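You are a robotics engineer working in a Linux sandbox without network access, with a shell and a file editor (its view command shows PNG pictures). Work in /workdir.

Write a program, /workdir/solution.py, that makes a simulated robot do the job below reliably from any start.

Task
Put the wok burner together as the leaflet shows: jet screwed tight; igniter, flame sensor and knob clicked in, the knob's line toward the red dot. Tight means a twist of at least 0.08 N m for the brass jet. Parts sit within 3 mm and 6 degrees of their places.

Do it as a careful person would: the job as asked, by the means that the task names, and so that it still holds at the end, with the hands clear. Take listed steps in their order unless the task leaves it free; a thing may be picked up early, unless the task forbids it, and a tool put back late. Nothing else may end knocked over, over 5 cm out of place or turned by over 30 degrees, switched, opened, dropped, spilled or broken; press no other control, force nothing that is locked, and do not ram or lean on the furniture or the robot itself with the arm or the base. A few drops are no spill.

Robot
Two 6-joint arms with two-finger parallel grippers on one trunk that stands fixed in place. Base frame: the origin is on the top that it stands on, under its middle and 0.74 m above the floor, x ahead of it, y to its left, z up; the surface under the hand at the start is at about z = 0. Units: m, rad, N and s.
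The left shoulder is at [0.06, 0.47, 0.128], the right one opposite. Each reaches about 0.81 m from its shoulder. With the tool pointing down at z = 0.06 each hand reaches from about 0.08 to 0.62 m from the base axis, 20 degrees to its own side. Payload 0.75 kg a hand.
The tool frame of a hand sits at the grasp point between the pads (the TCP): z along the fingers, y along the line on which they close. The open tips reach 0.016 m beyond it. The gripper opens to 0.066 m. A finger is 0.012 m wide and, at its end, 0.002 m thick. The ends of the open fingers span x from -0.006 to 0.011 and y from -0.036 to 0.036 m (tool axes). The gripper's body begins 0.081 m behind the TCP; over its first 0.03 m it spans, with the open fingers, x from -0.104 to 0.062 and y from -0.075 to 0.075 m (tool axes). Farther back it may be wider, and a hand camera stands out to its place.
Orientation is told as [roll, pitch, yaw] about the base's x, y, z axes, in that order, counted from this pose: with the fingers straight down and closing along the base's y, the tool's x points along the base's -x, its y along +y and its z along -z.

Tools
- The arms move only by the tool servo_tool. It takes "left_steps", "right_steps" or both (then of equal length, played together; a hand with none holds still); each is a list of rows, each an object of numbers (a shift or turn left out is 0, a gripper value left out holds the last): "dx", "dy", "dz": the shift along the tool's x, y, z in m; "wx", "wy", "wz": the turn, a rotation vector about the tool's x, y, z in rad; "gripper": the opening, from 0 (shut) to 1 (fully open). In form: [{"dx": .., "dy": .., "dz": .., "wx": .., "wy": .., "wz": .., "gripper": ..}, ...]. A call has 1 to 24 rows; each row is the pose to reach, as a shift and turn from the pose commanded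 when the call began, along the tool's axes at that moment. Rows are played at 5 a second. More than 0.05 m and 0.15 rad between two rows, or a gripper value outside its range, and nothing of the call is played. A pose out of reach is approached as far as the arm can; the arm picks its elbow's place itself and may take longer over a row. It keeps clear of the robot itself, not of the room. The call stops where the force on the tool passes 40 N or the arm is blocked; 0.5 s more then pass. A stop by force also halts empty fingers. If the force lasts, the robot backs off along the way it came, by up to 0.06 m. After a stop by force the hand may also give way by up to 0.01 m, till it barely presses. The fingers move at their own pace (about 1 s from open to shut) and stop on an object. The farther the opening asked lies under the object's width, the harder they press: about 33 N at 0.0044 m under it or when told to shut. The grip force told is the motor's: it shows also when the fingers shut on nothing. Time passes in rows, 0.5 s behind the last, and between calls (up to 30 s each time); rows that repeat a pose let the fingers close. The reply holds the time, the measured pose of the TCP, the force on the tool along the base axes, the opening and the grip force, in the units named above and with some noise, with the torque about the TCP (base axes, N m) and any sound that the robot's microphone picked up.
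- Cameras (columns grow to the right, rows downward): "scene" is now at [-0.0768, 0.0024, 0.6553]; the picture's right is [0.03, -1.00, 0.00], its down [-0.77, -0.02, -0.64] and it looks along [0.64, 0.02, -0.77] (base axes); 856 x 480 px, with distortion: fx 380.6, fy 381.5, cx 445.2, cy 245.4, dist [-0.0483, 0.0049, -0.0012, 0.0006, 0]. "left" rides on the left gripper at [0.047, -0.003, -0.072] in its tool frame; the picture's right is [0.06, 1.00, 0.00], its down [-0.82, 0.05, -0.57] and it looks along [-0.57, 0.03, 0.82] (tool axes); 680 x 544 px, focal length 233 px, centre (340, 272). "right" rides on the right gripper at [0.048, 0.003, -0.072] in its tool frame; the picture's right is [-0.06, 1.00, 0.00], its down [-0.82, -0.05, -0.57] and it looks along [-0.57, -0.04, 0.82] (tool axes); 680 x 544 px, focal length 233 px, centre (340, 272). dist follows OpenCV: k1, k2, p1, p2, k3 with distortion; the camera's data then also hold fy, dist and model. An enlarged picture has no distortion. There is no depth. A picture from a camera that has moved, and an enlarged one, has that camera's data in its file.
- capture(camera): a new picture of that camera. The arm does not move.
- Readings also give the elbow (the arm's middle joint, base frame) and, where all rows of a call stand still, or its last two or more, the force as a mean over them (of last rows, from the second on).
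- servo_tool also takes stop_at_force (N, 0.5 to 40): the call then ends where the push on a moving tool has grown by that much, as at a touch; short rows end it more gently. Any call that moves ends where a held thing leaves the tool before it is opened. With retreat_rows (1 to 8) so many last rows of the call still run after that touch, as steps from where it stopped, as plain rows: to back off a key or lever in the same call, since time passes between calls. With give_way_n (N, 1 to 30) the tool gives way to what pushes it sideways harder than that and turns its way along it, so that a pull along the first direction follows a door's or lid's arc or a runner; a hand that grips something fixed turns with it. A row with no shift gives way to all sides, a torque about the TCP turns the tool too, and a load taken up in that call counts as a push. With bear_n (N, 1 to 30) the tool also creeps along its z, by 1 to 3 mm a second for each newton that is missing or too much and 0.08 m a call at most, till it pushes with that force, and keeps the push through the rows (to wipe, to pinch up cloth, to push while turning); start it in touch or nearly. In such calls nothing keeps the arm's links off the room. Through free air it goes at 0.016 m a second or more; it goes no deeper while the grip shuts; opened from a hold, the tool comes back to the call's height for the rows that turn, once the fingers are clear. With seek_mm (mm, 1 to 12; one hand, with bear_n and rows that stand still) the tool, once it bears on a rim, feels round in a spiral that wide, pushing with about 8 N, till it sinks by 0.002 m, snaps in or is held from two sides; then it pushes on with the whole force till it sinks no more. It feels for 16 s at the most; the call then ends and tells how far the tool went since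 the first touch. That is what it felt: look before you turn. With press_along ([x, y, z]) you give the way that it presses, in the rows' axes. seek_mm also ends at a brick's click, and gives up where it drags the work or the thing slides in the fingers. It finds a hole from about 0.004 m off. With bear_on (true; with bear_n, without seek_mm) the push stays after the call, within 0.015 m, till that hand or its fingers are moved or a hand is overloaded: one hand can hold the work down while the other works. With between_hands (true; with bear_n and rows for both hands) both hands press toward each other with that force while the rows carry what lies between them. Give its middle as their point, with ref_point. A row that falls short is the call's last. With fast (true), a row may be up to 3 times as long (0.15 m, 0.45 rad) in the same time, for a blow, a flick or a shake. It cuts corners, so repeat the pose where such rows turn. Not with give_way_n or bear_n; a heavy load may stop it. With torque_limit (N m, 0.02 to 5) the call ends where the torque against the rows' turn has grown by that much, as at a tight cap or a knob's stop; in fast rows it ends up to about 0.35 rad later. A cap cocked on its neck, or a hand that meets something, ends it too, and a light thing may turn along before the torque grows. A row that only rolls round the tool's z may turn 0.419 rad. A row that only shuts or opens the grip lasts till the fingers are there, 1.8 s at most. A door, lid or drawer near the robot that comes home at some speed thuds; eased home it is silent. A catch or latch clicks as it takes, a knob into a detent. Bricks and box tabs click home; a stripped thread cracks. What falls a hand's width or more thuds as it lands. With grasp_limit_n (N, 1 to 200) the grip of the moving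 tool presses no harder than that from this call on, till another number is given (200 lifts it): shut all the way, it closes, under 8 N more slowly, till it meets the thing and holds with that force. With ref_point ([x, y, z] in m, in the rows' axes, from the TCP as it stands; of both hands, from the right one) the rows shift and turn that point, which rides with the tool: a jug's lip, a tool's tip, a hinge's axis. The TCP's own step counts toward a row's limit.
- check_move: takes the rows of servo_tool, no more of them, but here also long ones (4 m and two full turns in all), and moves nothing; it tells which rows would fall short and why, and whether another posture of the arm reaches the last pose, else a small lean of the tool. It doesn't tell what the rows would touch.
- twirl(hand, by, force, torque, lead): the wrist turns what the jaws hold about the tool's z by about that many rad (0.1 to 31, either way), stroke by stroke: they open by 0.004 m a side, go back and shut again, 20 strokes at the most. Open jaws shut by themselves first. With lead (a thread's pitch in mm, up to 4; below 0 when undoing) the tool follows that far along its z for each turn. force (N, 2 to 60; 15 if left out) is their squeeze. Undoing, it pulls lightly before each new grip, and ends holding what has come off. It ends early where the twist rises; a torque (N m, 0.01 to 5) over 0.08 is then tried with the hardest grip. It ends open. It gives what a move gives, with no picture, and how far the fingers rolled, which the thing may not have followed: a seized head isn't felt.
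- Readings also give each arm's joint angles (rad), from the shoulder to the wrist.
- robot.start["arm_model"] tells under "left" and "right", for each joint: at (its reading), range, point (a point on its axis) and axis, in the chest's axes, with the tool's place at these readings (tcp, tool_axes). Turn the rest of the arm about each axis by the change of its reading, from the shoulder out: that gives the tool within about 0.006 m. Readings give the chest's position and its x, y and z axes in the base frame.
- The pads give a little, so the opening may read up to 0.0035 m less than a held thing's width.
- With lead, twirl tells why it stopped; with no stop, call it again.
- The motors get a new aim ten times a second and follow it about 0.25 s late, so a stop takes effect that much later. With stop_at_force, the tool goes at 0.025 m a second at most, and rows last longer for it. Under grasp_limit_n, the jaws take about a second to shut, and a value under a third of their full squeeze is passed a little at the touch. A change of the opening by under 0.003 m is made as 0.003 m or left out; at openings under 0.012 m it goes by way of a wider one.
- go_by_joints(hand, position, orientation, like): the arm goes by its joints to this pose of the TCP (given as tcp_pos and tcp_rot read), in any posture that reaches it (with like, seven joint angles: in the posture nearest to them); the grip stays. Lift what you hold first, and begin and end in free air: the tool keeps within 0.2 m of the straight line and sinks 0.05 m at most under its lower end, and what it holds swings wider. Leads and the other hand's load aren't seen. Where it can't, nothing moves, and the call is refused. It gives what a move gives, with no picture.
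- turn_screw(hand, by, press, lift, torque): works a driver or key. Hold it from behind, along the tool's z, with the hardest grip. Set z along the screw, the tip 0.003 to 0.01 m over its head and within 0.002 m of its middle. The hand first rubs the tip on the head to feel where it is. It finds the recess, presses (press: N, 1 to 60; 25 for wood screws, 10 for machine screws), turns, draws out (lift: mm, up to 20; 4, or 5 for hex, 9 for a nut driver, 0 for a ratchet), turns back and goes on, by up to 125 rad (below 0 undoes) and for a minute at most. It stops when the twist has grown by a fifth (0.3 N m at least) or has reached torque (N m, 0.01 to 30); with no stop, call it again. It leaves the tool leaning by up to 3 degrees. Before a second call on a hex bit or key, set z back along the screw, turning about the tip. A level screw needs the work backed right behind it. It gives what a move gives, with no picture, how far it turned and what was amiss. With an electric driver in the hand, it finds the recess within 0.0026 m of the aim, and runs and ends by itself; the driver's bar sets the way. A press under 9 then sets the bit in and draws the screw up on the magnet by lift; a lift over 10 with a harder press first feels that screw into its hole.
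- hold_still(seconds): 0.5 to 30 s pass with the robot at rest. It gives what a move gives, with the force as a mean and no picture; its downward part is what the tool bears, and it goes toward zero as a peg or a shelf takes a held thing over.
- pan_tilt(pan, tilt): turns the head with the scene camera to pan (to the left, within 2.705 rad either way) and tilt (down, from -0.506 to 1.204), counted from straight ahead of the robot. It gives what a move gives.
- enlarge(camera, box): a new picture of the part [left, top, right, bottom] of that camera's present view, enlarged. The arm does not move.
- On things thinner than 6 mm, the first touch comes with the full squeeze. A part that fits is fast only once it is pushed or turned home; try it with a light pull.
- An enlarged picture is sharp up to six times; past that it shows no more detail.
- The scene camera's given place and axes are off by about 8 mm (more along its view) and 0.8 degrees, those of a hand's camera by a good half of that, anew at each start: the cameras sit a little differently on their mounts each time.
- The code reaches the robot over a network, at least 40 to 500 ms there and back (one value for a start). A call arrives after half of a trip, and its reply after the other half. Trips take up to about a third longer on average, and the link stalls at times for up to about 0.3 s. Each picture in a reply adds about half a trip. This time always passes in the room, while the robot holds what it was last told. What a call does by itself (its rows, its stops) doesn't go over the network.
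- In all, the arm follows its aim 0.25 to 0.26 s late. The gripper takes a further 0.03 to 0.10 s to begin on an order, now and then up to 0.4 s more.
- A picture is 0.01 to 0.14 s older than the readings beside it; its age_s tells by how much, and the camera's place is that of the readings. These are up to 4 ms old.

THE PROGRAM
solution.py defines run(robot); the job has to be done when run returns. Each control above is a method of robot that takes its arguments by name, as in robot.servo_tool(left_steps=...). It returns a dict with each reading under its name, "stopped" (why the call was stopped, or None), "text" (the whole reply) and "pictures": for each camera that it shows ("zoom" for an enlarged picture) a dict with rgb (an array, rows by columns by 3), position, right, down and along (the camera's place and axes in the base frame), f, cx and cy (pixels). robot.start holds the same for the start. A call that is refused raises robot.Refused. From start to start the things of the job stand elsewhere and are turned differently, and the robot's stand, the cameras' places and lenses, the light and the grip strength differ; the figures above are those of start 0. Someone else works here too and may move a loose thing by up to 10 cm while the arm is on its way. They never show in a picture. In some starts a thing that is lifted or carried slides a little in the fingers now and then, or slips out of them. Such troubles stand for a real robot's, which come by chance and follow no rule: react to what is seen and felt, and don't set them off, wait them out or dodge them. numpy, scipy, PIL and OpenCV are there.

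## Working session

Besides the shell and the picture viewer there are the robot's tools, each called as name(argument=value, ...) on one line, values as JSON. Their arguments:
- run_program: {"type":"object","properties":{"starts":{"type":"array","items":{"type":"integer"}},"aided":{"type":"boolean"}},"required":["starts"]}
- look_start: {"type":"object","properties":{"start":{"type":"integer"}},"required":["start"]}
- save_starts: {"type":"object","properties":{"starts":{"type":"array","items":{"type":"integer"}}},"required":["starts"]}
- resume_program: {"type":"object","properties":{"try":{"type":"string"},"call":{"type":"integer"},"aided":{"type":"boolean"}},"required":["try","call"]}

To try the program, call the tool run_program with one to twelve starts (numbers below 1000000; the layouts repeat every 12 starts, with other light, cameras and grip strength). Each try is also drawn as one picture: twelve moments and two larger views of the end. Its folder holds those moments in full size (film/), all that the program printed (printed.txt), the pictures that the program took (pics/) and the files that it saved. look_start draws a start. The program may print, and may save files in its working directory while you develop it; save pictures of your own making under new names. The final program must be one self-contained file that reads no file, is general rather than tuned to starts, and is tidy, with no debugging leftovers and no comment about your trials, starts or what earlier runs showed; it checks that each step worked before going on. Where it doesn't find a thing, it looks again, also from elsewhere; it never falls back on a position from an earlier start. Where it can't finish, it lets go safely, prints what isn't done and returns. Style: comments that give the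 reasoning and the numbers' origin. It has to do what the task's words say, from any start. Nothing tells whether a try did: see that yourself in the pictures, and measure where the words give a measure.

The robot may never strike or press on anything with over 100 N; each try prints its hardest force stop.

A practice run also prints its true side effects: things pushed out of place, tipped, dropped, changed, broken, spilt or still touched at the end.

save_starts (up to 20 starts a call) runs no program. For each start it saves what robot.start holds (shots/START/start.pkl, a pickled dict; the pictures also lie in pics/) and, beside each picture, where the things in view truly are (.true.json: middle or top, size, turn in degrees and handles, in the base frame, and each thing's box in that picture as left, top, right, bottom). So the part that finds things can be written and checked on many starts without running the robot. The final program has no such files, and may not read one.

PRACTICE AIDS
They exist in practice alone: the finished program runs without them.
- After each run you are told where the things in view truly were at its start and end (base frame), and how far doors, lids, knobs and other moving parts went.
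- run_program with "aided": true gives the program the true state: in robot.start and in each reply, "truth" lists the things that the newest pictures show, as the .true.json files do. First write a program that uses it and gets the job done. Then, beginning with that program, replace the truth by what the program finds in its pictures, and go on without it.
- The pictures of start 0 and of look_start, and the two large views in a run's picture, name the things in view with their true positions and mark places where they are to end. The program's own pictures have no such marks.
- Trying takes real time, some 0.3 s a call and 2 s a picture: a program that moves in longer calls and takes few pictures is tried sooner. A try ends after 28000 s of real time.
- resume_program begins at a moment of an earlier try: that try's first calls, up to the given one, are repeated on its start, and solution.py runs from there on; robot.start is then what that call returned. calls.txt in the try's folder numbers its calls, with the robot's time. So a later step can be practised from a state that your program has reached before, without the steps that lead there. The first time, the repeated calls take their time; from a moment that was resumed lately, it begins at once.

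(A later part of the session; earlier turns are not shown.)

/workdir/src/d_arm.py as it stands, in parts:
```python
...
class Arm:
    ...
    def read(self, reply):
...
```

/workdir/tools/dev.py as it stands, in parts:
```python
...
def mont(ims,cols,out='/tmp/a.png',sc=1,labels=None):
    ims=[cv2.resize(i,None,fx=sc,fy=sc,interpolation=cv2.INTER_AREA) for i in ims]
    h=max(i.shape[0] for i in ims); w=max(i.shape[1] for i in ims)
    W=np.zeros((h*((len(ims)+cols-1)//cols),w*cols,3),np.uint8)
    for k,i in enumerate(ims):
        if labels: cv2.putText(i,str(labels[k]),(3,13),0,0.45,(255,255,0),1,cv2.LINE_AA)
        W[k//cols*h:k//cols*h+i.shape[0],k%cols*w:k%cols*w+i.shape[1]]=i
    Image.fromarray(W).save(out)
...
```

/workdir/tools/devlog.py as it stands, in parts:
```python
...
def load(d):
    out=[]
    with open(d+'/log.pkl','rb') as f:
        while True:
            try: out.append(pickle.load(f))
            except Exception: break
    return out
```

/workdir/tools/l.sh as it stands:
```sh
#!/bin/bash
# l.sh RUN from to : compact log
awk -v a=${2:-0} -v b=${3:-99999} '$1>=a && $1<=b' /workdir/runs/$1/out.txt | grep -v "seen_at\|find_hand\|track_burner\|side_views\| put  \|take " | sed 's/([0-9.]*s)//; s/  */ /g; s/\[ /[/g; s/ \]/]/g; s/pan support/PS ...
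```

```bash
cd /workdir && W=200 tools/l.sh 039_start200 441 565
```

```text
 447 668 survey centre disc? ERR [-2.2 2.5 1.5] tilt 28/29 0.78/283 
 447 668 leg cover ring n2 tot 3.0 room [12. 12.] | L th-0 [lean0 c0.0] [lean0 c0.0] 
 448 676 travel left miss [-1.5 2. 1. -0.2 0.1 0.1] 
 449 676 inspect left cover ring at [-57.3 339. -44.7] tilt 0.0 yaw -2.8 ERR [1.2 0.2 0.3] tilt 0/0 0.83/577 
 451 680 move left miss [-1.9 -0.5 0.5 -0.1 0.1 0.1] F[0.7, 0.5, 5.0] gap 31.8 
 452 680 inspect left cover ring at [-57.5 339.3 -44.7] tilt 0.0 yaw -2.8 ERR [1. 0.4 0.2] tilt 0/0 0.83/526 
 454 683 move left miss [0. -0.6 0. -0. 0.1 -0.] F[1.8, 0.0, 4.4] gap 31.8 
 455 685 jaws F[1.1, 0.2, 0.0] gap 19.8 
 456 687 feel left miss [-0.7 0.2 -0.1 0.1 0.2 -0.] F[1.1, -0.5, -10.7] gap 19.8 
 457 690 travel left miss [0.3 -2.7 -2.2 -0.1 -0.1 -0.1] 
 461 690 measure left cover ring at [1. -3.5 57.6] tilt 0.9 yaw -45.0 ERR [0.6 0.8 -0.4] tilt 1/1 inhand [-1.8 0.4 0.6 -0.7 -0.6 -0.1] 0.77/1737 
 473 710 approach left miss [-0.3 -0.3 1.1 -0.1 -0. -0.2] F[0.5, -1.3, 1.8] gap 19.8 
 477 710 measure left cover ring at [-0.3 -0.4 49.4] tilt 0.1 yaw -45.0 ERR [0.4 0.9 0.3] tilt 0/0 inhand [-1.8 0.4 0.7 -0.8 -0.6 -0.1] 0.77/1739 
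 478 715 feel left miss [-0.2 -0.4 2.4 -0.1 -0.2 -0.] F[0.7, -1.9, 1.5] gap 19.8 
 479 717 jaws F[-6.4, 6.4, -4.1] gap 31.8 
 481 720 move left miss [-1.1 -0.3 -0.9 0.1 0.1 -0.2] F[0.3, -0.4, -5.5] gap 31.8 
 485 720 measure left cover ring at [0.1 -0.4 38.6] tilt 0.1 yaw -44.9 ERR [0.7 1. -0.4] tilt 0/0 0.77/1982 
 485 720 install ======== cover ring DONE wall 941 0.77/1982 
 492 726 survey centre disc? ERR [-2.2 2.5 1.5] tilt 28/29 0.79/283 
 492 726 leg crown n165 tot 5.1 room [12. 7.] | R th23 [lean23 c0.3] [lean23 c1.9] 
 493 737 travel right miss [1.9 1.2 -1.4 -0.1 0. 0.1] 
 494 737 inspect crown none 0.12/281 !!the crown is not where it was seen
 494 737 RECOVER Trouble: the crown is not where it was seen
 495 741 jaws F[4.4, 2.6, 2.6] gap 59.0 
 497 744 move right miss [-0.4 -1.3 -1.5 -0.3 -0.1 -0.] F[3.8, 4.4, -3.5] gap 59.0 
 505 747 survey centre disc? ERR [-2.2 2.5 1.5] tilt 28/29 0.48/379 
 505 747 leg crown n509 tot 6.7 room [12. 12.] | R th-7 [lean-8 c0.6] [-245. -40. -57.][lean-8 c0.0] | L th-0 [lean0 c0.0] [lean0 c0.0] 
 506 766 travel right miss [1.1 -1.1 0.3 0.2 0.2 -0.] 
 507 766 inspect right crown at [21.5 -162.9 -45.3] tilt 0.0 yaw -51.4 ERR [-0.1 0.8 -0.3] tilt 0/0 0.84/387 
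 509 769 move right miss [0.5 0.1 0.7 0.1 0.2 0.1] F[3.0, 1.6, 4.1] gap 54.0 
 510 769 inspect right crown at [21.4 -163.1 -45.2] tilt 0.0 yaw -51.4 ERR [-0.1 0.6 -0.2] tilt 0/0 0.79/412 
 512 772 move right miss [-0.1 0.7 0.9 0.1 0. 0.] F[1.9, 0.8, 4.3] gap 54.0 
 513 774 jaws F[6.8, 5.2, 3.8] gap 41.0 
 514 776 feel right miss [-1. -0.8 -2.2 0.2 -0.1 -0.1] F[1.0, 2.1, -5.7] gap 41.0 
 516 786 travel right miss [2.2 -2.5 -0.1 0. 0. -0.2] 
 519 786 measure right crown at [-243.3 -42.8 -42.] tilt 0.1 yaw 59.6 ERR [0.1 1.2 -0.] tilt 0/0 inhand [-1.3 0.1 0.2 0.1 -0.2 0.2] 0.82/409 
 521 790 move right miss [-0.9 -1.7 -1.7 -0.5 0.1 0.1] F[-1.2, -11.4, 0.4] gap 41.0 
 522 792 feel right miss [-0.3 0. 0.8 -0. 0. 0.] F[-0.2, 2.1, 3.6] gap 41.0 
 523 794 jaws F[1.0, 6.7, -0.2] gap 54.0 
 525 796 move right miss [-0. -0.9 -1.1 -0.4 0.1 -0.1] F[-0.2, 1.7, -5.9] gap 54.0 
 528 796 measure right crown at [-245.9 -40.5 -57.5] tilt 0.3 yaw 59.8 ERR [-0.6 0.4 -0.5] tilt 0/0 0.85/384 
 528 796 leg crown n36 tot 3.1 room [12. 12.] | L th-0 [lean0 c0.1] [lean0 c0.0] 
 530 808 travel left miss [0.8 0.1 1.2 -0.3 -0. -0.] 
 531 808 inspect left crown at [-245.8 -40.5 -57.2] tilt 0.3 yaw 32.3 ERR [-0.5 0.4 -0.2] tilt 0/0 0.85/372 
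 533 812 move left miss [0.8 -0. 1.5 -0.3 -0.1 0.] F[0.8, -1.6, 3.2] gap 53.8 
 534 812 inspect left crown at [-245.9 -40.3 -57.] tilt 0.2 yaw 32.3 ERR [-0.6 0.6 0.] tilt 0/0 0.85/370 
 536 815 move left miss [0.7 0. -0.4 0.2 -0.1 0.2] F[0.5, -2.5, 3.7] gap 53.8 
 537 818 jaws F[-0.6, -0.9, 0.2] gap 40.8 
 538 819 feel left miss [0.1 -0.7 -0.3 -0.3 -0. -0.] F[0.8, -4.4, -6.4] gap 40.8 
 539 823 travel left miss [-1.5 0. 4.6 -0.3 -0.2 0.2] 
 543 823 measure left crown at [-1.7 -0.1 62.2] tilt 0.2 yaw -29.8 ERR [-0. 0.2 0.2] tilt 0/0 inhand [0.3 -0.1 -1.5 0.2 0.3 0.] 0.85/894 
 551 837 approach left miss [0.4 0.4 0.2 -0.1 -0.3 0.1] F[-1.5, 1.1, 1.6] gap 40.8 
 555 837 measure left crown at [0.4 0.2 45.6] tilt 0.3 yaw -30.0 ERR [-0.1 0.6 -0.4] tilt 0/0 inhand [0.3 -0.1 -1.5 0.1 0.3 0.] 0.85/888 
 556 843 feel left miss [0.6 -0.4 2.5 -0.1 -0.1 0.2] F[7.1, -9.5, 13.2] gap 40.8 
 557 844 jaws F[-7.2, 7.8, -3.8] gap 54.0 
 559 847 move left miss [0.4 -0.2 0.9 -0.1 -0.1 -0.1] F[1.2, -1.5, -4.6] gap 54.0 
 563 847 measure left crown at [0.3 -0.5 31.7] tilt 0.2 yaw -29.8 ERR [0.9 -0.1 -0.3] tilt 0/0 0.73/1013 
 563 847 install ======== crown DONE wall 1093 0.73/1013 
```

```bash
cd /workdir && cat src/g_see.py
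```

```text
# ----------------------------------------------------------------------------- looking

def matched(part, T, model):
    """Of the poses in which the part looks the same as in T, the one nearest to the model."""
    if part.folds:
        return max(alike(part, T), key=lambda other: (other * model)[:3, :3].sum())
    axis = -T[:3, 2] if part.reversible and T[:3, 2] @ model[:3, 2] < 0 else T[:3, 2]
    return part.about(carry(T, part.middle), turn_onto(model[:3, 2], axis) @ model[:3, :3])


def misfit(part, T, goal):
    """How far a part's middle is from where it would be at the goal, and by what angle."""
    twist = twist_of(matched(part, T, goal) @ inverse(goal), carry(goal, part.middle))
    return length(twist[:3]), length(twist[3:])


class Eyes:
    """All that is done with the three cameras."""

    def __init__(self, robot, arms):
        self.robot, self.arms, self.lens = robot, arms, Lens(robot, "scene")
        self.head, self.bench = None, None
        self.refuted = collections.defaultdict(list)    # where a close look found no such part

    def head_view(self, points):
        return View(self.lens.shoot(self.head, points), self.head)

    def limbs(self):
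        return [limb for arm in self.arms for limb in arm.limbs()]

    def overview(self):
        """Six enlarged pictures that cover the arms' reach. The burner as first seen in them,
        set level, defines the frame, and so tells the head's pose in it."""
        if self.bench is None:
            self.robot.pan_tilt(pan=0.0, tilt=0.95)
            self.head = camera_pose(self.lens.shoot(None))
        views = [self.head_view(list(itertools.product(xs, ys, (0, 0.04))))
                 for xs in ((0.08, 0.34), (0.3, 0.68))
                 for ys in ((-0.6, -0.16), (-0.2, 0.24), (0.2, 0.64))]
        if self.bench is None:
            seen = self.find_burner(views)
            self.bench = Bench(levelled(seen, seen[2, 3]), [arm.foot for arm in self.arms])
            self.head = self.bench.burner @ inverse(seen) @ self.head
            for view in views:
                view.T = self.head
        elif not self.track_burner(views):
            self.bench.move_burner(self.find_burner(views))
            self.track_burner(views)
        return views

    def find_burner(self, views):
        """Fits the burner's fittings around each round red patch, in any turn."""
        dots = []
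        for view in views:
            red = likeness(tones(view.level(0)), *COLOURS["red"])
            blobs = cv2.GaussianBlur(red, (0, 0), 3) - 2 * cv2.GaussianBlur(red, (0, 0), 12)
            v, u = np.nonzero((blobs == ndimage.maximum_filter(blobs, 25)) & (blobs > 0.02))
            for merit, ray in zip(blobs[v, u], view.rays(np.c_[u, v])):
                # The robot stands on the table, so the steel top is about that much above zero.
                dots.append((merit, view.eye + ray * (-TABLE * MM - view.eye[2]) / ray[2]))
        dots = [dot for _, dot in sorted(dots, key=lambda entry: -entry[0])[:4]]
        for yaw, dot in itertools.product(sorted(range(-180, 180, 12), key=abs), dots):
            T = pose(dot, turn(yaw * DEG * Z)) @ place(-DOT_X, 0, 0)
            unsure = spread((3 * MM, 3 * MM, 15 * MM), 0, axes=turn_onto(Z, unit(dot - views[0].eye)))
            near = [view for view in views if view.shows(around(T[:3, 3], 0.07)).any()]
            fit = Fit(near, [Body(FITTINGS, T)], [], dot, unsure + spread(0, DEG, 5 * DEG), 3 * MM)
            T = fit.M @ T
            fit = Fit(near, [Body(FITTINGS, T)], [], dot, spread(12 * MM, DEG), MM, search=False)
            if fit.support > SURE:
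                return fit.M @ T
        raise Trouble("the burner is not to be seen")

    def survey(self, parts, views, closer, patches=6):
        """Checks that these parts lie where they did, and seeks those that don't. Clear
        sightings are settled first, big parts before small ones, so that a faint one cannot
        take another part's place. Without a clear one, the last known place is the best guess."""
        bench, hiders = self.bench, self.limbs()
        before = {part: part.T for part in sorted(parts, key=lambda part: -part.radius)
                  if part.T is None or not self.lies_at(views, part, part.T, hiders)}
        for part in before:
            part.T = None
        for part in before:
            if isinstance(part, Support):
                part.T = next((place.T for place in bench.free(part, SLOTS, RACKS[::-1])
                               if self.lies_at(views, part, place.T, hiders, unseen=False)), None)
            part.sure = part.T is not None and before[part] is None
        chart = Chart(views, bench.tops) if before else None
        for least in (CLEAR, 0):
            for part in before:
                if part.T is None:
                    seen = next((seen for seen in bench.search(chart, part, hiders, closer, patches)
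                                 if seen.merit > CLEAR or not self.is_refuted(part, seen.T)), None)
                    if seen and seen.merit > least:
                        part.T, part.sure = seen.T, seen.merit > CLEAR and not isinstance(part, Support)
            for part, T in before.items():
                part.T = T if part.T is None else part.T

    def refute(self, part):
        if part.T is not None:
            self.refuted[part].append(part.centre)
        part.T, part.sure = None, False

    def is_refuted(self, part, T):
        return any(length(carry(T, part.middle) - spot) < 15 * MM for spot in self.refuted[part])

    def lies_at(self, views, part, T, hiders, unseen=True):
        """Whether the views show the part in that pose; unseen where they can't tell."""
        centre, blockers = carry(T, part.middle), self.bench.solids(part) + hiders
        views = [view for view in views if view.shows(centre)]
        fit = Fit(views, [part.at(T)], blockers, centre, spread(3 * MM, 3 * DEG))
        if fit.count < 25:
            return unseen
        return credible(fit.support, paint_match(views, part.at(fit.M @ T), blockers))

    def find_fingers(self, arm, views):
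        """The camera sits some mm off its given place; the open fingers in its pictures
        tell where."""
        views = [copy.copy(view) for view in views]
        for grain, search in ((2.5 * MM, True), (0.7 * MM, False)):
            for view in views:
                view.T = arm.eye
            ends, roots = (Body(finger_pair(sections, OPEN / MM), np.eye(4), MM)
                           for sections in (FINGER_END, FINGER_ROOT))
            fit = Fit(views, [ends], [roots], arm.eye[:3, 3], spread(5 * MM, 0.5 * DEG), grain, search)
            if fit.support < SURE:
                raise Trouble(f"the {arm.name} camera does not show its fingers")
            arm.eye = inverse(fit.M) @ arm.eye

    def fit_landmarks(self, views, pivot, doubt, others=()):
        """Fits the burner's fittings together with the parts that are seated on it."""
        bench = self.bench
        marks = [bench.fittings, *others] + [part for part in bench.parts if part.seat is not None]
        blockers = self.limbs() + [thing for thing in bench.things() if thing not in marks]
        grain = float(np.clip(length(doubt[:3]) / 2, MM, 4 * MM))
        return Fit(views, marks, blockers, pivot, doubt, grain)

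    def track_burner(self, views):
        """Follows the burner, which creeps by a mm or two under the work; tells if it could."""
        burner = self.bench.burner
        fit = self.fit_landmarks(views, burner[:3, 3],
                                 spread((1.5 * MM, 1.5 * MM, 0.01 * MM), 0.002 * DEG, 0.5 * DEG))
        seen = fit.support > 0.45 and fit.count > 60
        if seen:
            self.bench.move_burner(fit.M @ burner)
        return seen

    def find_hand(self, arm, views, others=()):
        """Corrects the arm's model by the landmarks as its camera sees them."""
        here = arm.pose
        fit = self.fit_landmarks(views, here[:3, 3], arm.doubt(), others)
        if fit.support < 0.4 or fit.count < 60:
            return False
        arm.seen_at(inverse(fit.M) @ here, fit.cover)
        for view in views:
            view.T = arm.pose @ arm.eye
        return True

    def untangle(self, arm, part):
        """Finds a pan support's attitude anew, in views from several sides."""
        views = self.views_of(arm, part, 35 * MM)
        blockers = self.bench.solids(part) + self.limbs()
        seen = Sighting(views, part, part.T, blockers, 3 * MM, 3 * DEG)
        other = self.bench.recognise_support(views, part, carry(part.T, part.skin.mean(0)), blockers)
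        part.T = other.T if other.support > seen.support + 0.03 else seen.T

    def inspect(self, arm, part, shift):
        """A close look at a lying part, which is thought to be within about shift of part.T."""
        bench = self.bench
        if isinstance(part, Support) and not part.sure:
            self.untangle(arm, part)
        view = arm.view(around(part.centre, part.radius + 3 * shift + 4 * MM))
        blockers = bench.solids(part) + [arm.fingers()]
        tilt, starts = max(shift / part.radius, 2 * DEG), [part.T]
        if not part.reversible:
            starts.append(part.about(part.centre, part.T[:3, :3] @ DOWN))
        seen = max((Sighting([view], part, T, blockers, shift, tilt) for T in starts),
                   key=lambda sighting: sighting.rank)
        # From straight above a slope hardly shows, so a new one has to fit clearly better.
        steady = Sighting([view], part, part.T, blockers, shift, tilt, steady=True)
        seen = seen if seen.rank > steady.rank + 0.03 else steady
        if isinstance(part, Support):
            if part.sure and seen.support < 0.7:    # its straight edges fit wrong poses that well
                part.sure = False
                return self.inspect(arm, part, shift)
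        elif seen.support < SURE:
            other = bench.recognise(view, part, part.centre, blockers)
            seen = other if other and other.rank > seen.rank + 0.03 else seen
        if not credible(seen.support, seen.paint):
            self.refute(part)
            raise Trouble(f"the {part.name} is not where it was seen")
        # Where it seems to hover or be sunk, either the arm is lower or higher than thought,
        # or the distance is off, which rests on a size known to about 0.1 mm.
        held = inverse(arm.pose) @ matched(part, seen.T, part.T)
        T = None if bench.holder(part, seen.T) else bench.grounded(part, seen.T, view.eye)
        if T is not None and abs(T[2, 3] - seen.T[2, 3]) < 12 * MM:
            vague = 0.1 * MM * length(part.centre - view.eye) / part.skin[:, 0].max() + 0.3 * MM
            arm.seen_at(shifted(arm.pose, (T - seen.T)[2, 3] * Z),
                        np.diag([1, 1, vague / 3, 1, 1, 1]) ** 2)
            T = bench.grounded(part, arm.pose @ held, (arm.pose @ arm.eye)[:3, 3])
        part.T, part.sure = arm.pose @ held, True
        if T is not None and length((T - part.T)[:3, 3]) < 6 * MM:
            part.T = T

    def aligned(self, view, point, doubt, others):
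        """Corrects one view's pose by the landmarks in it; tells if it could."""
        fit = self.fit_landmarks([view], point, doubt, others)
        view.T = inverse(fit.M) @ view.T
        return fit.support > 0.45 and fit.count > 100

    def side_views(self, point, others):
        """The burner around a point, from the parked hands, which look at it from the sides."""
        views = [arm.view(around(0.7 * point + 0.3 * self.bench.burner[:3, 3], 0.1))
                 for arm in self.arms if arm.parked]
        return [view for view in views
                if self.aligned(view, point, spread(6 * MM, 0.7 * DEG), others)]

    def views_of(self, arm, part, margin=15 * MM):
        """Views of a part at the hand from all three cameras, brought into agreement by the
        landmarks. Beside the burner there may be none; then the hand's own view has to do."""
        wide, close = arm.view(), arm.view(around(part.centre, part.radius + margin))
        head = self.head_view(around(part.centre, part.radius + margin + 10 * MM))
        others = [] if self.bench.on_burner(part.centre) else [self.bench.stands]
        if others:
            if not (self.find_hand(arm, [wide, close], others)
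                    and self.aligned(head, part.centre, spread(1.5 * MM, 0.1 * DEG), others)):
                return [close]
        elif not any([self.track_burner([head]), self.find_hand(arm, [wide, close])]):
            self.overview()
            raise Trouble("the burner is not where it was seen")
        return [close, head, *self.side_views(part.centre, others)]

    def measure(self, arm, part, shift, tilt):
        """Finds a held or placed part; each view gives the distance that the others lack."""
        held = arm.part is part
        if held:
            part.T = arm.pose @ inverse(arm.grip.G)
        views = self.views_of(arm, part)
        if held:
            part.T = arm.pose @ inverse(arm.grip.G)
        blockers = self.bench.solids(part) + self.limbs()
        seen = Sighting(views, part, part.T, blockers, shift, tilt)
        if seen.support < SURE:
            wider = Sighting(views, part, part.T, blockers, 3 * shift, 3 * tilt)
            seen = wider if wider.support > seen.support + 0.05 else seen
        part.sure = seen.support > FAINT
        if not part.sure:
            raise Trouble(f"the {part.name} is not to be seen at the {arm.name} hand")
        part.T = seen.T
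        if held:
            arm.grip = arm.grip._replace(G=inverse(part.T) @ arm.pose)
```

```bash
cd /workdir && awk '$1>=539 && $1<=564' runs/039_start200/out.txt | cut -c1-190; cat tools/devlog.py; ls runs/039_start200 runs/039_start200/pics | head -30
```

```text
 539   823 travel left miss [-1.5  0.   4.6 -0.3 -0.2  0.2]  (0.6s) 
 542   823 track_burner [0.2 0.  0.  0.  0.  0. ] 0.71/1795 (0.1s) 
 542   823    seen_at left [ 0.2 -0.2 -0.   0.1  0.   0.1] left [ 0. -0.  0.  0.  0.  0.]
 542   823 find_hand True 0.71/2317 (0.2s) 
 543   823 side_views 1 0.75/1919 (0.2s) 
 543   823 measure left crown at [-1.7 -0.1 62.2] tilt 0.2 yaw -29.8 ERR [-0.   0.2  0.2] tilt 0/0 inhand [ 0.3 -0.1 -1.5  0.2  0.3  0. ] 0.71/1795 0.71/2317 0.75/1919 0.85/894 (0.7s) 
 551   837 approach left miss [ 0.4  0.4  0.2 -0.1 -0.3  0.1] F[-1.5, 1.1, 1.6] gap 40.8   (0.0s) 
 554   837 track_burner [0.1 0.1 0.  0.  0.  0. ] 0.71/1616 (0.2s) 
 554   837    seen_at left [0.1 0.1 0.1 0.  0.  0. ] left [0. 0. 0. 0. 0. 0.]
 554   837 find_hand True 0.70/2201 (0.3s) 
 555   837 side_views 1 0.76/1781 (0.2s) 
 555   837 measure left crown at [ 0.4  0.2 45.6] tilt 0.3 yaw -30.0 ERR [-0.1  0.6 -0.4] tilt 0/0 inhand [ 0.3 -0.1 -1.5  0.1  0.3  0. ] 0.71/1616 0.70/2201 0.76/1781 0.85/888 (0.8s) 
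 556   843 feel left miss [ 0.6 -0.4  2.5 -0.1 -0.1  0.2] F[7.1, -9.5, 13.2] gap 40.8   (0.0s) 
 557   844 jaws F[-7.2, 7.8, -3.8] gap 54.0   (0.0s) 
 559   847 move left miss [ 0.4 -0.2  0.9 -0.1 -0.1 -0.1] F[1.2, -1.5, -4.6] gap 54.0   (0.0s) 
 562   847 track_burner [0.1 0.1 0.  0.  0.  0. ] 0.43/1996 (0.2s) 
 562   847    seen_at left [-0.4 -1.   0.6  0.5 -0.1  0. ] left [-0.1 -0.4  0.2  0.4 -0.   0. ]
 562   847 find_hand True 0.41/2961 (0.3s) 
 563   847 side_views 1 0.50/1896 (0.2s) 
 563   847 measure left crown at [ 0.3 -0.5 31.7] tilt 0.2 yaw -29.8 ERR [ 0.9 -0.1 -0.3] tilt 0/0 0.43/1996 0.41/2961 0.50/1896 0.73/1013 (0.9s) 
 563   847 put  0.76/1781 0.85/888 0.43/1996 0.41/2961 0.50/1896 0.73/1013 (3.0s) 
 563   847 install ======== crown DONE wall 1093 0.76/1781 0.85/888 0.43/1996 0.41/2961 0.50/1896 0.73/1013 (21.9s) 
import pickle, time
class Logged:
    """dev only: records every call"""
    def __init__(s,robot):
        s.r=robot; s.start=robot.start; s.Refused=robot.Refused; s.n=0; s.t=0
        s.f=open('log.pkl','wb'); s.rec('start',{},robot.start); s.last=robot.start; s.truth=robot.start.get('truth')
    def rec(s,name,kw,r):
        d={k:v for k,v in r.items() if k!='pictures'}
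        d['pictures']={c:{a:b for a,b in p.items() if a!='rgb'} for c,p in r.get('pictures',{}).items()}
        pickle.dump((s.n,name,kw,d),s.f); s.f.flush()
    def __getattr__(s,name):
        def f(**kw):
            s.n+=1
            try: r=getattr(s.r,name)(**kw)
            except s.Refused as e:
                s.rec(name,kw,{'text':'REFUSED '+str(e),'stopped':'refused'}); raise
            s.rec(name,kw,r); s.last=r; s.t=r.get('t',s.t)
            if r.get('truth'): s.truth=r['truth']
            return r
        return f
def load(d):
    out=[]
    with open(d+'/log.pkl','rb') as f:
        while True:
            try: out.append(pickle.load(f))
            except Exception: break
    return out
runs/039_start200:
calls.txt
film
film.png
log.pkl
out.txt
pics
printed.txt
rec.pkl
solution.py

runs/039_start200/pics:
000_left.json
000_left.png
000_right.json
000_right.png
000_scene.json
000_scene.png
005_scene.json
005_scene.png
006_zoom.json
006_zoom.png
007_zoom.json
007_zoom.png
008_zoom.json
008_zoom.png
009_zoom.json
009_zoom.png
010_zoom.json
010_zoom.png
```

```bash
cd /workdir && cat src/f_plan.py
```

```text
# ----------------------------------------------------------------------------- planning

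ROOMS = {12 * MM: 0, 7 * MM: 0.5, 4 * MM: 1.3}      # how much wider than a part the fingers open: cost
BACK = 45 * MM      # from this far back along its fingers the hand looks, comes and leaves
ABOVE = 15 * MM     # a part is lifted this far clear before it travels
HANDLING = 1.5      # what one more taking or setting down costs, against awkward postures

# G: the hand in the part's frame. gaps: the fingers' opening before and after a carry.
Grip = collections.namedtuple("Grip", "G width cost gaps", defaults=[None])
# One carry. pinch: the grip before the fingers shut.
Leg = collections.namedtuple("Leg", "arm grip pinch start goal")


@functools.lru_cache(None)
def grips(part):
    """All ways to hold a part, with the hand tipped about its closing line in steps. The shut
    hand has to fit, and the open fingers have to come in past the rest of the part."""
    found, body = [], part.at(np.eye(4))
    for rank, (middle, width, ways, bites) in enumerate(part.holds):
        ends = Body(finger_pair(FINGER_END, width + 12)).surface(3 * MM)
        shanks = np.vstack([ends - back * Z for back in np.linspace(0, BACK, 7)])
        shanks = shanks[shanks[:, 2] < -8 * MM]
        for way, tilt, bite in itertools.product(ways, np.arange(-180, 180, 7.5), bites):
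            R = tool_axes(way * DEG, tilt * DEG)
            G = pose((middle + bite * R[:, 2]) * MM, R)
            if body.distance(carry(G, hand_cloud(round(width))), MM).min() > -1.5 * MM and (
                    body.distance(carry(G, shanks), 3 * MM).min() > 2.5 * MM):
                found.append(Grip(G, width * MM, 0.5 * rank + 0.2 * (bites[0] - bite)))
    return found


def askew(grip, T, angle):
    """A grip on a part in pose T with the hand turned about the vertical. The fingers' breadth
    then adds to the width."""
    return grip._replace(G=pose(grip.G[:3, 3], turn(angle * T[2, :3]) @ grip.G[:3, :3]),
                         width=grip.width + 12 * MM * abs(angle))


def alike(part, T):
    """The poses in which the part looks the same as in T."""
    if not part.folds:
        if part.reversible and T[2, 2] < -0.5:
            T = part.about(carry(T, part.middle), T[:3, :3] @ DOWN)
        # Begin with a level closing line, which is the only good one for a lying part.
        T = T @ pose(rotation=turn(Z * bearing(T[2, :3])))
    angles = np.linspace(0, 2 * np.pi, part.folds or 24, False)
    return np.array([T @ pose(rotation=turn(angle * Z)) for angle in angles])


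class Planner:
    """Chooses hands, grips, stopovers and ways through the air."""

    def __init__(self, bench, arms, eye):
        self.bench, self.arms, self.eye = bench, arms, eye

    def awkwardness(self, arm, hands, width):
        """A quick cost of many hand poses: infinite out of reach or with a corner in a top."""
        cost = np.full(hands.shape[:-2], np.inf)
        likely = (hands[..., 2, 2] < -0.2) & (abs(hands[..., 2, 1]) < 0.6)
        H = hands[likely]
        if len(H):
            q = arm.joints_for(H)
            value = (arm.chain.discomfort(q) + np.arccos(-H[:, 2, 2].clip(-1)) ** 2
                     + np.nan_to_num(0.1 * abs(q[:, 3]) + 0.05 * abs(q[:, 5])))
            some = np.flatnonzero(np.isfinite(value))
            solids = finger_pair(FINGER_PAD, round(width / MM)) + PALM
            corners = np.vstack([solid.corners for solid in solids])
            points = corners @ H[some, :3, :3].transpose(0, 2, 1) + H[some, None, :3, 3]
            room = self.bench.tops.distance(points.reshape(-1, 3), MM)
            value[some[(room.reshape(points.shape[:2]) < -0.3 * MM).any(1)]] = np.inf
            cost[likely] = value
        return cost

    def crowding(self, arm, part, T, grip):
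        """The cost of how near the open hand comes to other things, at the part, backed off
        and lifted, and the best opening. The wish for room grows from the fingertips back,
        as the hand may be turned a few degrees from where it is thought to be."""
        H, best = T @ grip.G, (np.inf, None)
        poses = [H, H @ pose(-BACK * Z), shifted(H, (self.bench.rim(part, T) + ABOVE) * Z)]
        for room, cost in ROOMS.items():
            if cost >= best[0]:
                break
            gap = min(grip.width + room, OPEN)
            cloud, tight = hand_cloud(round(gap / MM)), []
            points = np.vstack([carry(hand, cloud) for hand in poses])
            for bodies, least in (([self.bench.tops], 1.5 * MM), (self.bench.obstacles(part), 4 * MM)):
                wish = np.tile(least + np.minimum(-0.12 * cloud[:, 2], 12 * MM), len(poses))
                tight.append(((distances(bodies, points, 18 * MM) + 0.6 * MM) / wish).min())
            if min(tight) > 0.15:
                best = min(best, (cost + 5 * ((1 - np.array(tight)).clip(0) ** 2).sum(), gap))
        if best[1] is None or not arm.reaches(poses):
            return np.inf, None
        hidden = Body(fingers(grip.width) + PALM, H).cut(T[:3, 3], unit([self.eye - T[:3, 3]]))
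        return best[0] + 0.7 * np.isfinite(hidden[0]), best[1]

    def stopovers(self, part):
        """Free places to set the part down for a new grip, each with its cost. Near the
        steel top's edge the hand can come in flat, which turning a part over needs."""
        bench = self.bench
        spots = [(x, side * y, z) for side in (1, -1) for x, y, z in (
            (-60, 25, 0), (-122, 45, 0), (-122, 98, 0), (-32, 100, 0), (32, 100, 0),
            (-110, 200, BOARD), (-20, 215, BOARD), (-245, 40, TABLE), (-245, 130, TABLE))]
        upright = [np.eye(3)] * (0 in part.rests)
        sides, found = lying(part, 31 * DEG) * (np.pi / 2 in part.rests), []
        if isinstance(part, Support):
            # It stands safely only in a slot or rack; once fallen it may be left as it fell.
            tents = [turn(way * DEG * Z) @ turn_onto(part.UPS[-1], Z) for way in range(0, 360, 30)]
            upright = []
            sides = sides if abs(part.T[2, 1]) > 0.7 else tents * int(part.T[2, 2] < 0.9)
            found = [(place, 0.7 * (place.body is bench.stands))
                     for place in bench.free(part, SLOTS, RACKS)]
        for spot, R in itertools.product(spots, upright + sides):
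            rise = -((part.skin - part.middle) @ R[2]).min()
            body = bench.stands if spot[2] else bench.fittings
            local = part.about(np.array(spot) * MM + rise * Z, R)
            T = body.T @ local
            if distances(bench.obstacles(part), carry(T, part.skin)).min() > 8 * MM and (
                    bench.level_around(part, carry(T, part.middle))):
                # A part with a mark can be left in several turns; a lying one may roll.
                turns = np.linspace(0, 2 * np.pi / part.folds, 6, False) if (
                    part.folds and R[2, 2] > 0.5) else [0]
                found += [(Place(body, local @ pose(rotation=turn(a * Z))), 0.3 * (1 - R[2, 2]))
                          for a in turns]
        return found

    def leg(self, part, seat, shunned):
        """The first carry on the cheapest way to the seat. Places and grips make a graph; its
        edges get their slow cost, the crowding, only once a cheapest way runs over them."""
        choices = grips(part)
        G, own = np.array([g.G for g in choices]), np.array([g.cost for g in choices])

        def table(placings, extra, skew=0.0):
            hands = placings[:, None] @ G
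            hands[..., :3, :3] = turn(skew * Z) @ hands[..., :3, :3]
            return extra + HANDLING + np.hstack(
                [self.awkwardness(arm, hands, choices[0].width) + own / 2 for arm in self.arms])

        def grip_at(node, k, way):
            return askew(choices[way % len(G)], places[node][k], 0 if node else skews[k // len(starts)])

        def cheapest():
            best = np.inf, None
            for tried in itertools.count():
                least = np.array([t.min(0) for t in tables])
                nodes, ways = np.nonzero(np.isfinite(least))
                graph = sparse.csr_matrix((least[nodes, ways], (nodes, len(tables) + ways)),
                                          (sum(least.shape),) * 2)
                hope, onward = sparse.csgraph.dijkstra(graph, False, 1, True)
                if best[0] <= hope[0] + 0.004 * tried:     # ever less choosy as the search drags on
                    return best
                node, steps = 0, []
                while node != 1:
                    way, after = onward[node] - len(tables), onward[onward[node]]
                    steps += [(end, tables[end][:, way].argmin(), way) for end in (node, after)]
                    node = after
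                for node, k, way in set(steps) - set(gaps):
                    arm, grip = self.arms[way // len(G)], grip_at(node, k, way)
                    cost, gaps[node, k, way] = self.crowding(arm, part, places[node][k], grip)
                    tables[node][k, way] += cost
                total = sum(tables[node][k, way] for node, k, way in steps)
                if total < best[0]:
                    best = total, steps

        # Where room is short, a lying pin is taken askew and turns in the shutting fingers.
        skews = np.array([0, 20, -20] if 0 not in part.rests and part.T[2, 2] < 0.5 else [0]) * DEG
        starts = alike(part, part.T)
        places = [np.vstack([starts] * len(skews)), alike(part, shifted(seat.T, part.fall * Z))]
        tables = [np.vstack([table(starts, 2.0 * bool(skew), skew) for skew in skews]),
                  table(places[1], 0.0)]
        bodies, gaps = [None, seat.body], {}
        # Each grip that has failed makes its neighbours (within about 25 degrees) much dearer.
        hands = (places[0][:, None] @ G)[..., :3, :3]
        failures = sum((np.tile((hands * H[:3, :3]).sum((2, 3)) > 2.8, 2) for H in shunned), 0)
        tables[0] += 2.5 ** failures - 1
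        total, steps = cheapest()
        if total > tables[0].min() + tables[1].min() + 2 * HANDLING:
            for stopover, extra in self.stopovers(part):
                places.append(alike(part, stopover.T))
                bodies.append(stopover.body)
                tables.append(table(places[-1], extra))
            total, steps = cheapest()
        if steps is None:
            raise Trouble(f"no hand can bring the {part.name} to its place")
        self.debug = total, len(gaps), [(n, self.arms[w // len(G)].name, places[n][k], choices[w % len(G)], tables[n][k, w]) for n, k, w in steps]
        (_, first, way), (node, second, _) = steps[:2]
        goal = Place(bodies[node], inverse(bodies[node].T) @ places[node][second])
        grip = choices[way % len(G)]._replace(gaps=[gaps[step] for step in steps[:2]])
        return Leg(self.arms[way // len(G)], grip, grip_at(*steps[0]), places[0][first], goal)

    def lookout(self, points, part):
        """An arm and a pose of its hand from which its camera sees most of these points,
        with a wide berth to all that is known."""
        best, middle = (np.inf, None, None), points.mean(0)
        bodies, cloud = [self.bench.tops, *self.bench.obstacles()], hand_cloud(round(OPEN / MM))[::3]
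        for arm, yaw, lean, back in itertools.product(
                self.arms, range(-135, 180, 45), (0, 20, 40), (0.07, 0.1, 0.14)):
            H = pose(middle, tool_axes(yaw * DEG, lean * DEG)) @ pose(-back * Z)
            cost = self.awkwardness(arm, H[None], OPEN)[0] + 10 * back + length(
                middle - arm.chain.shoulder)
            if cost < best[0] and distances(bodies, carry(H, cloud)).min() > 20 * MM:
                rays = unit((H @ arm.eye)[:3, 3] - points)
                cost += 8 * np.isfinite(first_cut(self.bench.solids(part), points + MM * Z, rays)).mean()
                best = (cost, arm, H) if cost < best[0] else best
        if best[1] is None:
            raise Trouble(f"no hand can look at {middle.round(3)}")
        return best[1:]

    def route(self, arm, T, gap, least=-0.5):
        """Joint angles on a free way to pose T, no higher than need be, in case the load
        should slip out. least: the share of the wished room that may be lacking, below zero."""
        cloud = hand_cloud(round(gap / MM))[::2]
        if arm.part:
            cloud = np.vstack([cloud, carry(inverse(arm.grip.G), sample(arm.part.skin, 150))])
        bodies = [self.bench.tops, *self.bench.obstacles(arm.part)]
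        berth = ABOVE if arm.part else 2 * ABOVE

        def ease(corners, arriving=True):
            path = [corners[0], *arm.swing(corners, 0.4)]
            points = np.vstack([carry(arm.pose_at(q), cloud) for q in path])
            room = distances(bodies, points, berth).reshape(len(path), -1).min(1)
            way = 0.05 * np.cumsum([0] + [length(b - a) for a, b in zip(path, path[1:])])
            # Near its ends the way can have no more room than they have.
            wish = np.minimum(room[0] + way, room[-1] + way[-1] - way if arriving else berth)
            wish = wish.clip(None, berth)
            return min(((room - wish + 2 * MM) / wish.clip(4 * MM)).min(), 0)

        def raised(H, aside, height):
            return arm.solve(shifted(H, aside + max(height - H[2, 3], 0) * Z), 0.7)

        def way_up(H, aside, height):
            return [raised(H, aside, H[2, 3]), raised(H, aside, height)]

        def best(options, merit):
            """The first option that lacks nothing, or else the one that lacks least."""
            found = -np.inf, options[0]
            for option in options:
                with contextlib.suppress(Trouble):
                    found = max(found, (merit(option), option), key=lambda entry: entry[0])
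                if found[0] == 0:
                    break
            return found

        def corners(rise, pull):
            out, back = (way_up(H, aside, low + rise) for (H, _), aside in zip(ends, asides))
            middle = arm.pose_at((out[1] + back[1]) / 2)
            inward = heading(bearing(arm.chain.shoulder - middle[:3, 3]))
            return [arm.q, *out, raised(middle, pull * inward, low + rise), *back[::-1], ends[1][1]]

        ends = [(arm.pose, arm.q), (T, arm.solve(T))]
        low = min(arm.pose[2, 3], T[2, 3])
        # From under something that overhangs, the hand first moves aside.
        steps = [0 * Z] + [r * MM * heading(k * 45 * DEG) for r in (20, 40, 65) for k in range(8)]
        asides = [best(steps, lambda aside: ease([q, *way_up(H, aside, H[2, 3] + 0.08)], False))[1]
                  for H, q in ends]
        shapes = sorted(itertools.product(np.arange(0, 0.2, 0.02), (0, 0.05, 0.1, 0.17)), key=sum)
        lack, shape = best(shapes, lambda shape: ease(corners(*shape)))
        if lack < least:
            raise Trouble(f"the {arm.name} hand has no free way to {T[:3, 3].round(3)}")
        return arm.swing(corners(*shape))
```

```bash
cd /workdir && cat src/c_shapes.py
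```

```text
# ----------------------------------------------------------------------------- the kit
# Sizes in this section are in mm and were measured on the kit. The burner's frame has its
# origin on the steel top under the jet, x away from the knob and z up.

def ring(inner, outer, height, lead):
    """A ring whose bore is chamfered at both ends."""
    return Turned([(outer, 0), (outer, height), (inner + lead, height), (inner, height - lead),
                   (inner, lead), (inner + lead, 0)])


def peg(radius, low, high, at=(0, 0)):
    return Turned([(0, low), (radius, low), (radius, high), (0, high)], at)


def slot(y, zs, angle=0.0, wider=0.0):
    """The four walls that take the post of a pan support."""
    x0, x1, y0, y1 = np.add((12.4, 16.1, 5.3, 9), wider)
    return [box(SLOT_R + side * np.array(xs), y + side * np.array(ys), zs, angle, creases=False)
            for xs, ys in (((x0, x1), (-y1, y1)), ((0.5 - x1, x1 - 0.5), (y0, y1))) for side in (1, -1)]


def place(x, y, z, angle=0.0):
    return pose(rotation=turn(angle * Z)) @ pose(np.array([x, y, z]) * MM)


SPINDLE_X, DOT_X, PIN_Y, SLOT_R, BOARD, TABLE = -115, -84, 69, 108, -45, -57
SLOT_ANGLES = np.array([135, 45, -45, -135]) * DEG
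RACK_YS = (-190, -250, -310, -370)
SLOTS = [place(SLOT_R, 0, 0, angle) for angle in SLOT_ANGLES]
RACKS = [place(SLOT_R, y, BOARD) for y in RACK_YS]
# The red dot, the collar and stud in the middle, the spindle, two sockets and four slots.
FITTINGS = [
    peg(3.8, 0, 0.1, (DOT_X, 0)),
    Turned([(15.8, 0), (20.8, 0), (20.8, 5.1), (19.3, 6.6), (15.8, 6.6)]),
    Turned([(0, 0), (7.9, 0), (7.9, 3.7), (2.9, 3.7), (2.9, 11), (1.9, 12), (0, 12)]),
    Turned([(0, 0), (8.1, 0), (8.1, 4.2), (7, 5.2), (2.9, 5.2), (2.9, 17.6), (1.7, 18.8),
            (0, 18.8)], (SPINDLE_X, 0)),
    *(Turned([(3, 0), (8, 0), (8, 13.7), (3.9, 13.7), (3, 12.6)], (0, y)) for y in (PIN_Y, -PIN_Y)),
    *(wall for angle in SLOT_ANGLES for wall in slot(0, (0, 17.3), angle))]
# The burner's base; the board under it and the table.
BASE = box((-150, 125), (-125, 125), (BOARD, 0))
TOPS = [Block([(x, side * y, z) for x, y in ((-183, 426), (-179, 430), (152, 430), (156, 426))
               for side in (1, -1) for z in (TABLE, BOARD)]),
        box((-600, 400), (-620, 620), (-100, TABLE))]
# On the board: the supports' racks, two holders and the bezel's rails.
STANDS = [*(wall for y in RACK_YS for wall in slot(y, (BOARD, BOARD + 13.8), wider=0.35)),
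          *(peg(9, BOARD, BOARD + 14, (-132, y)) for y in (-250, -310)),
          *(box((-67, -17), (y - 3, y + 3), (BOARD, BOARD + 8)) for y in (-363, -387))]
# Out of bounds: wherever the leaflet may lean behind the base, and all beyond the table's edges.
BOUNDS = [Block([(x, y, z) for y in (-290, 290)
                 for x, z in ((172, TABLE), (400, TABLE), (400, 220), (305, 220))]),
          box((400, 500), (-660, 660), (TABLE, 270)),
          *(box((-200, 500), (side * 660, side * 760), (TABLE, 270)) for side in (1, -1))]


class Part(Body):
    """A loose part. Its frame has the origin in the middle of its foot.

    mass: in kg, from its size and metal. seats: where it belongs, in the burner's frame.
    depth: how far it is led into its seat; fall: how far it then slides on by itself.
    holds: where fingers can take it, each (middle, width, ways, bites), with the hand's yaws
    in degrees and how far the tips may reach past that middle. marks: what shows its turn,
    which repeats folds times (0: it is round). rests: the tilts at which it lies still.
    """

    def __init__(self, name, colour, mass, solids, seats, depth, holds, marks=(), folds=0,
                 rests=(0, 180), reversible=False, fastening=None, fall=0):
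        super().__init__(list(solids) + list(marks))
        self.name, self.colour, self.seats, self.holds = name, colour, seats, holds
        self.depth, self.folds, self.rests = depth * MM, folds, np.array(rests) * DEG
        self.reversible, self.fastening, self.mass, self.fall = reversible, fastening, mass, fall * MM
        self.slack = 5 * MM * bool(fastening)       # how proud it may stand till it is fastened
        self.marks = Body(marks, spacing=MM) if marks else None
        self.skin = self.surface(4 * MM)
        self.coat = self.skin[np.hypot(*self.skin[:, :2].T) > 4 * MM]       # but for bare steel pins
        self.middle = (self.skin.min(0) + self.skin.max(0)) / 2
        self.radius = np.linalg.norm(self.skin - self.middle, axis=1).max()
        self.spacing = float(np.clip(self.radius / 20, 0.8 * MM, 2 * MM))
        self.outline = Body(solids, spacing=2 * self.spacing)
        self.sure = False       # whether T was seen clearly, or is a guess
        self.seat, self.fast = None, False      # the seat that it has been seen in; fastened?

    @property
    def centre(self):
        return carry(self.T, self.middle)

    def about(self, centre, R):
        return pose(centre - R @ self.middle, R)


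class Support(Part):
    """A pan support: a post and an arm, cut from 10 mm plate."""

    OUTLINE = [(-12, 64), (-12, 1), (-11, 0), (11, 0), (12, 1), (12, 64),       # x and z, anticlockwise
               (12, 75.8), (9.8, 78), (-60.8, 78), (-62, 76.8), (-62, 70.5), (-60.8, 69.3), (-30, 64)]
    # Which way is up for it at rest: on a face, its foot, its top, its back, or on foot and tip.
    UPS = np.array([Y, -Y, Z, -Z, -X, unit((70, 0, 50))])

    def __init__(self):
        solids = [Block([(x, y, z) for y in (-5, 5) for x, z in outline], False)
                  for outline in (self.OUTLINE[:6], self.OUTLINE[5:])]
        holds = [((-6, 0, 68), 10, (0, 180), [8]),
                 *(((0, 0, z), 24, (90, -90), (5, 1, -1)) for z in (47, 36))]
        super().__init__("pan support", "black", 0.17, solids, SLOTS, 17.5, holds, folds=1,
                         rests=(0, 90))

    def edges(self, eye):
        """The joint between post and arm does not show."""
        found = super().edges(eye)
        x, _, z = carry(inverse(self.T), found[0]).T / MM
        return [column[(abs(z - 64) > 0.1) | (x < -11.9)] for column in found]


def kit():
    """The parts in the leaflet's order."""
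    pin = [Turned([(0, 0), (2, 0), (3, 1), (3, 12.1), (6, 12.1), (6, 31), (5, 32), (1.9, 32),
                   (1.9, 41), (1, 41.8), (0, 41.8)])]
    pin_holds = [((0, 0, 22), 12, [0], (3.5, 2, 0.6)), *(((0, 0, z), 12, [0], [2]) for z in (15, 29))]
    return [
        Part("jet", "brass", 0.03,
             [Turned([(3.6, 0), (8.9, 0), (8.9, 13), (8, 13), (4, 17), (0, 17), (0, 10), (3, 10),
                      (3, 0.6)])],
             [place(0, 0, 3.6)], 8.4, [((0, 0, 7.5), 17.6, [0], (3.5, 1.5))], rests=(0, 90, 180),
             fastening="thread"),
        Part("igniter", "white", 0.01, pin, [place(0, PIN_Y, 1.1)], 12.7, pin_holds, rests=[90],
             fastening="click"),
        Part("flame sensor", "copper", 0.02, pin, [place(0, -PIN_Y, 1.1)], 12.7, pin_holds, rests=[90],
             fastening="click"),
        Part("mixing tube", "grey", 0.1, [ring(21.1, 26, 26, 1)], [place(0, 0, 0)], 7,
             [((0, 0, 16), 52, [0], [6])], rests=(0, 90), reversible=True),
        Part("burner head", "grey", 0.25,
             [Turned([(10.8, 0), (19.5, 0), (20.5, 1), (20.5, 7), (26.1, 7), (26.1, 13),
                      (15.1, 13), (15.1, 22.2), (14, 23.4), (10.8, 23.4)]),
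              Turned([(37.8, 7), (56, 7), (56, 13), (42.4, 13), (42.4, 17.6),
                      (41.2, 18.8), (37.8, 18.8)])],
             [place(0, 0, 19)], 7, [((0, 0, 19), 30.2, range(0, 120, 15), (4, 2.5))], folds=3,
             marks=[box((-37.7, -25.8), (-4.9, 4.9), (7.5, 12.2), k * 120 * DEG) for k in range(3)]),
        # Its weight levers this ring out of a shallow grip, and in a deep one the inner
        # finger meets the head's collar before the ring is down.
        Part("flame ring", "brass", 0.45, [ring(43, 56, 13, 1)], [place(0, 0, 32)], 0.5,
             [((0, 49.5, 10), 13, (0, 180), [6.5])], rests=[0], reversible=True, fall=5.5),
        Part("cover ring", "black", 0.3,
             [Turned([(38, 0), (41, 0), (42.3, 1), (42.3, 5.8), (58, 5.8), (58, 9.9), (56, 11.9),
                      (40, 11.9), (38, 9.9)])],
             [place(0, 0, 39.2)], 6, [((0, 48, 8), 20, (0, 180), [5])]),
        Part("crown", "brass", 0.1, [ring(15.3, 21, 18, 1)], [place(0, 0, 32)], 10.5,
             [((0, 0, 12), 42, [0], (5, 3))], rests=(0, 90),
             reversible=True),
        Part("centre disc", "black", 0.1,
             [Turned([(0, 0), (13.8, 0), (14.8, 1), (14.8, 5), (23, 5), (23, 10.2), (20.8, 12.4),
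                      (0, 13.7)])],
             [place(0, 0, 45)], 5, [((0, 0, 7.5), 46, [0], (4.5, 3))]),
        *(Support() for _ in SLOTS),
        Part("bezel", "green", 0.01, [ring(8.4, 23, 5, 0.7)], [place(SPINDLE_X, 0, 0)], 19,
             [((0, 0, 3), 46, [0], (1.8, 0.8, -0.3))], rests=[0], reversible=True),
        Part("knob", "black", 0.02,
             [Turned([(3, 0), (17, 0), (17, 20), (15, 22), (0, 22), (0, 15), (3, 15)])],
             [place(SPINDLE_X, 0, 5.2)], 14, [((0, 0, 12), 34, range(0, 360, 15), [6])], folds=1,
             marks=[box((1.5, 15), (-1.5, 1.5), (22, 22.2))], rests=(0, 90, 180), fastening="click")]


# The hand's frame has its origin midway between the fingertips and the axes of the tool.
OPEN = 0.066
# Sections of a finger: z, x from and to, y from and to (counted from the tip's inner face).
FINGER_END = (0, -4.9, 4.9, -0.2, 1.4), (-45, -23.5, 15.5, 5.1, 16.8)
FINGER_PAD = (1, -6, 6, 0, 1.6), (-12, -9.9, 7.7, 1.2, 5.5)     # as felt: 1 mm more than is seen
FINGER_ROOT = ((-42, -23.5, 16, 4, 18), (-62, -32, 29, 4, 28), (-75, -32, 29, 5, 29),
               (-97, -23, 21, 5, 29))
# The fingers' rail, the two cameras and the wrist, with a little to spare.
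PALM = [box((-34, 26), (-76, 76), (-124, -94)), box((20, 62), (-13, 13), (-101, -76)),
        box((-108, -52), (-23, 23), (-158, -106)), box((-54, 22), (-24, 24), (-245, -120))]
# The least room that the robot keeps around an arm's foot, from the shoulder.
FOOT = Turned([(0, -128), (92, -128), (92, -28), (70, 40), (0, 40)])
MAST = peg(90, 0, 600, (-110, 0))       # and that around the head's mast, in the base frame


@functools.lru_cache(None)
def finger_pair(sections, gap_mm):
    return [Block([(x, side * (gap_mm / 2 + y), z) for z, x0, x1, y0, y1 in sections
                   for x in (x0, x1) for y in (y0, y1)], False) for side in (1, -1)]


def fingers(gap):
    return [piece for sections in (FINGER_END, FINGER_ROOT)
            for piece in finger_pair(sections, round(gap / MM))]


@functools.lru_cache(None)
def hand_cloud(gap_mm):
    """Points all over the hand, closest together at the fingers' ends."""
    return np.vstack([Body(finger_pair(FINGER_END, gap_mm)).surface(5 * MM),
                      Body(finger_pair(FINGER_PAD, gap_mm)).surface(3 * MM),
                      Body(finger_pair(FINGER_ROOT, gap_mm) + PALM).surface(16 * MM)])
```

```bash
cd /workdir && cat > /tmp/t.py <<'E'
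exec(open('/workdir/tools/dev.py').read())
L=load('runs/039_start200')
for n,name,kw,d in L:
    if 552<=n<=563:
        print(n,name,d.get('t'),d.get('left_tcp_pos'),d.get('left_width'),d.get('left_ft_force'),[l for l in d['text'].split('\n') if 'sound' in l or 'hear' in l], {k:(v if k!='left_steps' else len(v)) for k,v in kw.items()})
        for t in d.get('truth') or []:
            if any(k in t['name'] for k in('cover','crown')): print('    ',t['name'],np.round(np.array(t['centre'])*1000,1),t['yaw'],t['tilt'])
import glob
fs=[f for f in sorted(glob.glob('runs/039_start200/pics/*.png')) if os.path.basename(f).split('_')[0] in('553','554','555','561','562','563')]
mont([np.array(Image.open(f).convert('RGB')) for f in fs],3,sc=.6,labels=[os.path.basename(f) for f in fs])
E
python3 /tmp/t.py
```

```text
552 capture None None None None [] {'camera': 'left'}
     black cover ring [376.  60.  96.] -106.0 0
     small brass crown [377.  61. 106.] -41.0 0
553 enlarge None None None None [] {'camera': 'left', 'box': [216, 151, 466, 351]}
     black cover ring [376.  60.  96.] -106.0 0
     small brass crown [377.  61. 106.] -41.0 0
554 enlarge None None None None [] {'camera': 'scene', 'box': [341, 178, 484, 258]}
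     black cover ring [376.  60.  96.] -106.0 0
     small brass crown [377.  61. 106.] -41.0 0
555 enlarge None None None None [] {'camera': 'right', 'box': [309, 187, 422, 278]}
     black cover ring [376.  60.  96.] -106.0 0
     small brass crown [377.  61. 106.] -41.0 0
556 servo_tool 842.7 [0.3821, 0.0598, 0.1026] 0.0408 [7.1, -9.5, 13.2] [] {'left_steps': 7}
     black cover ring [376.  61.  96.] -106.0 0
     small brass crown [377.  60.  92.] -41.0 0
557 servo_tool 844.5 [0.3823, 0.0597, 0.1039] 0.054 [-7.2, 7.8, -3.8] [] {'left_steps': 3, 'grasp_limit_n': 200}
     black cover ring [383.  56. 101.] -104.0 5
     small brass crown [376.  61.  92.] -41.0 0
558 go_by_joints 845.8 [0.3818, 0.0601, 0.1483] 0.054 [0.6, -1.1, -5.0] [] {'hand': 'left', 'position': [0.38197913706873343, 0.060011616794789585, 0.1765136017649669], 'orientation': [0.01660669678317389, -0.0539931945088481, -0.49190113379122485], 'like': [0.919469487331378, 0.5810703558685275, 0.0, 0.8900256588693167, -0.036951233256415375, 1.6287782830104327, 0.4242780691069025]}
     black cover ring [383.  56. 101.] -104.0 5
     small brass crown [376.  61.  92.] -41.0 0
559 hold_still 847.2 [0.3821, 0.0599, 0.1498] 0.054 [1.2, -1.5, -4.6] [] {'seconds': 0.5}
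     black cover ring [383.  56. 101.] -104.0 5
     small brass crown [376.  61.  92.] -41.0 0
560 capture None None None None [] {'camera': 'left'}
     black cover ring [383.  56. 101.] -104.0 5
     small brass crown [376.  61.  92.] -41.0 0
561 enlarge None None None None [] {'camera': 'left', 'box': [252, 133, 427, 273]}
     black cover ring [383.  56. 101.] -104.0 5
     small brass crown [376.  61.  92.] -41.0 0
562 enlarge None None None None [] {'camera': 'scene', 'box': [342, 183, 485, 263]}
     black cover ring [383.  56. 101.] -104.0 5
     small brass crown [376.  61.  92.] -41.0 0
563 enlarge None None None None [] {'camera': 'right', 'box': [308, 184, 422, 274]}
     black cover ring [383.  56. 101.] -104.0 5
     small brass crown [376.  61.  92.] -41.0 0
```

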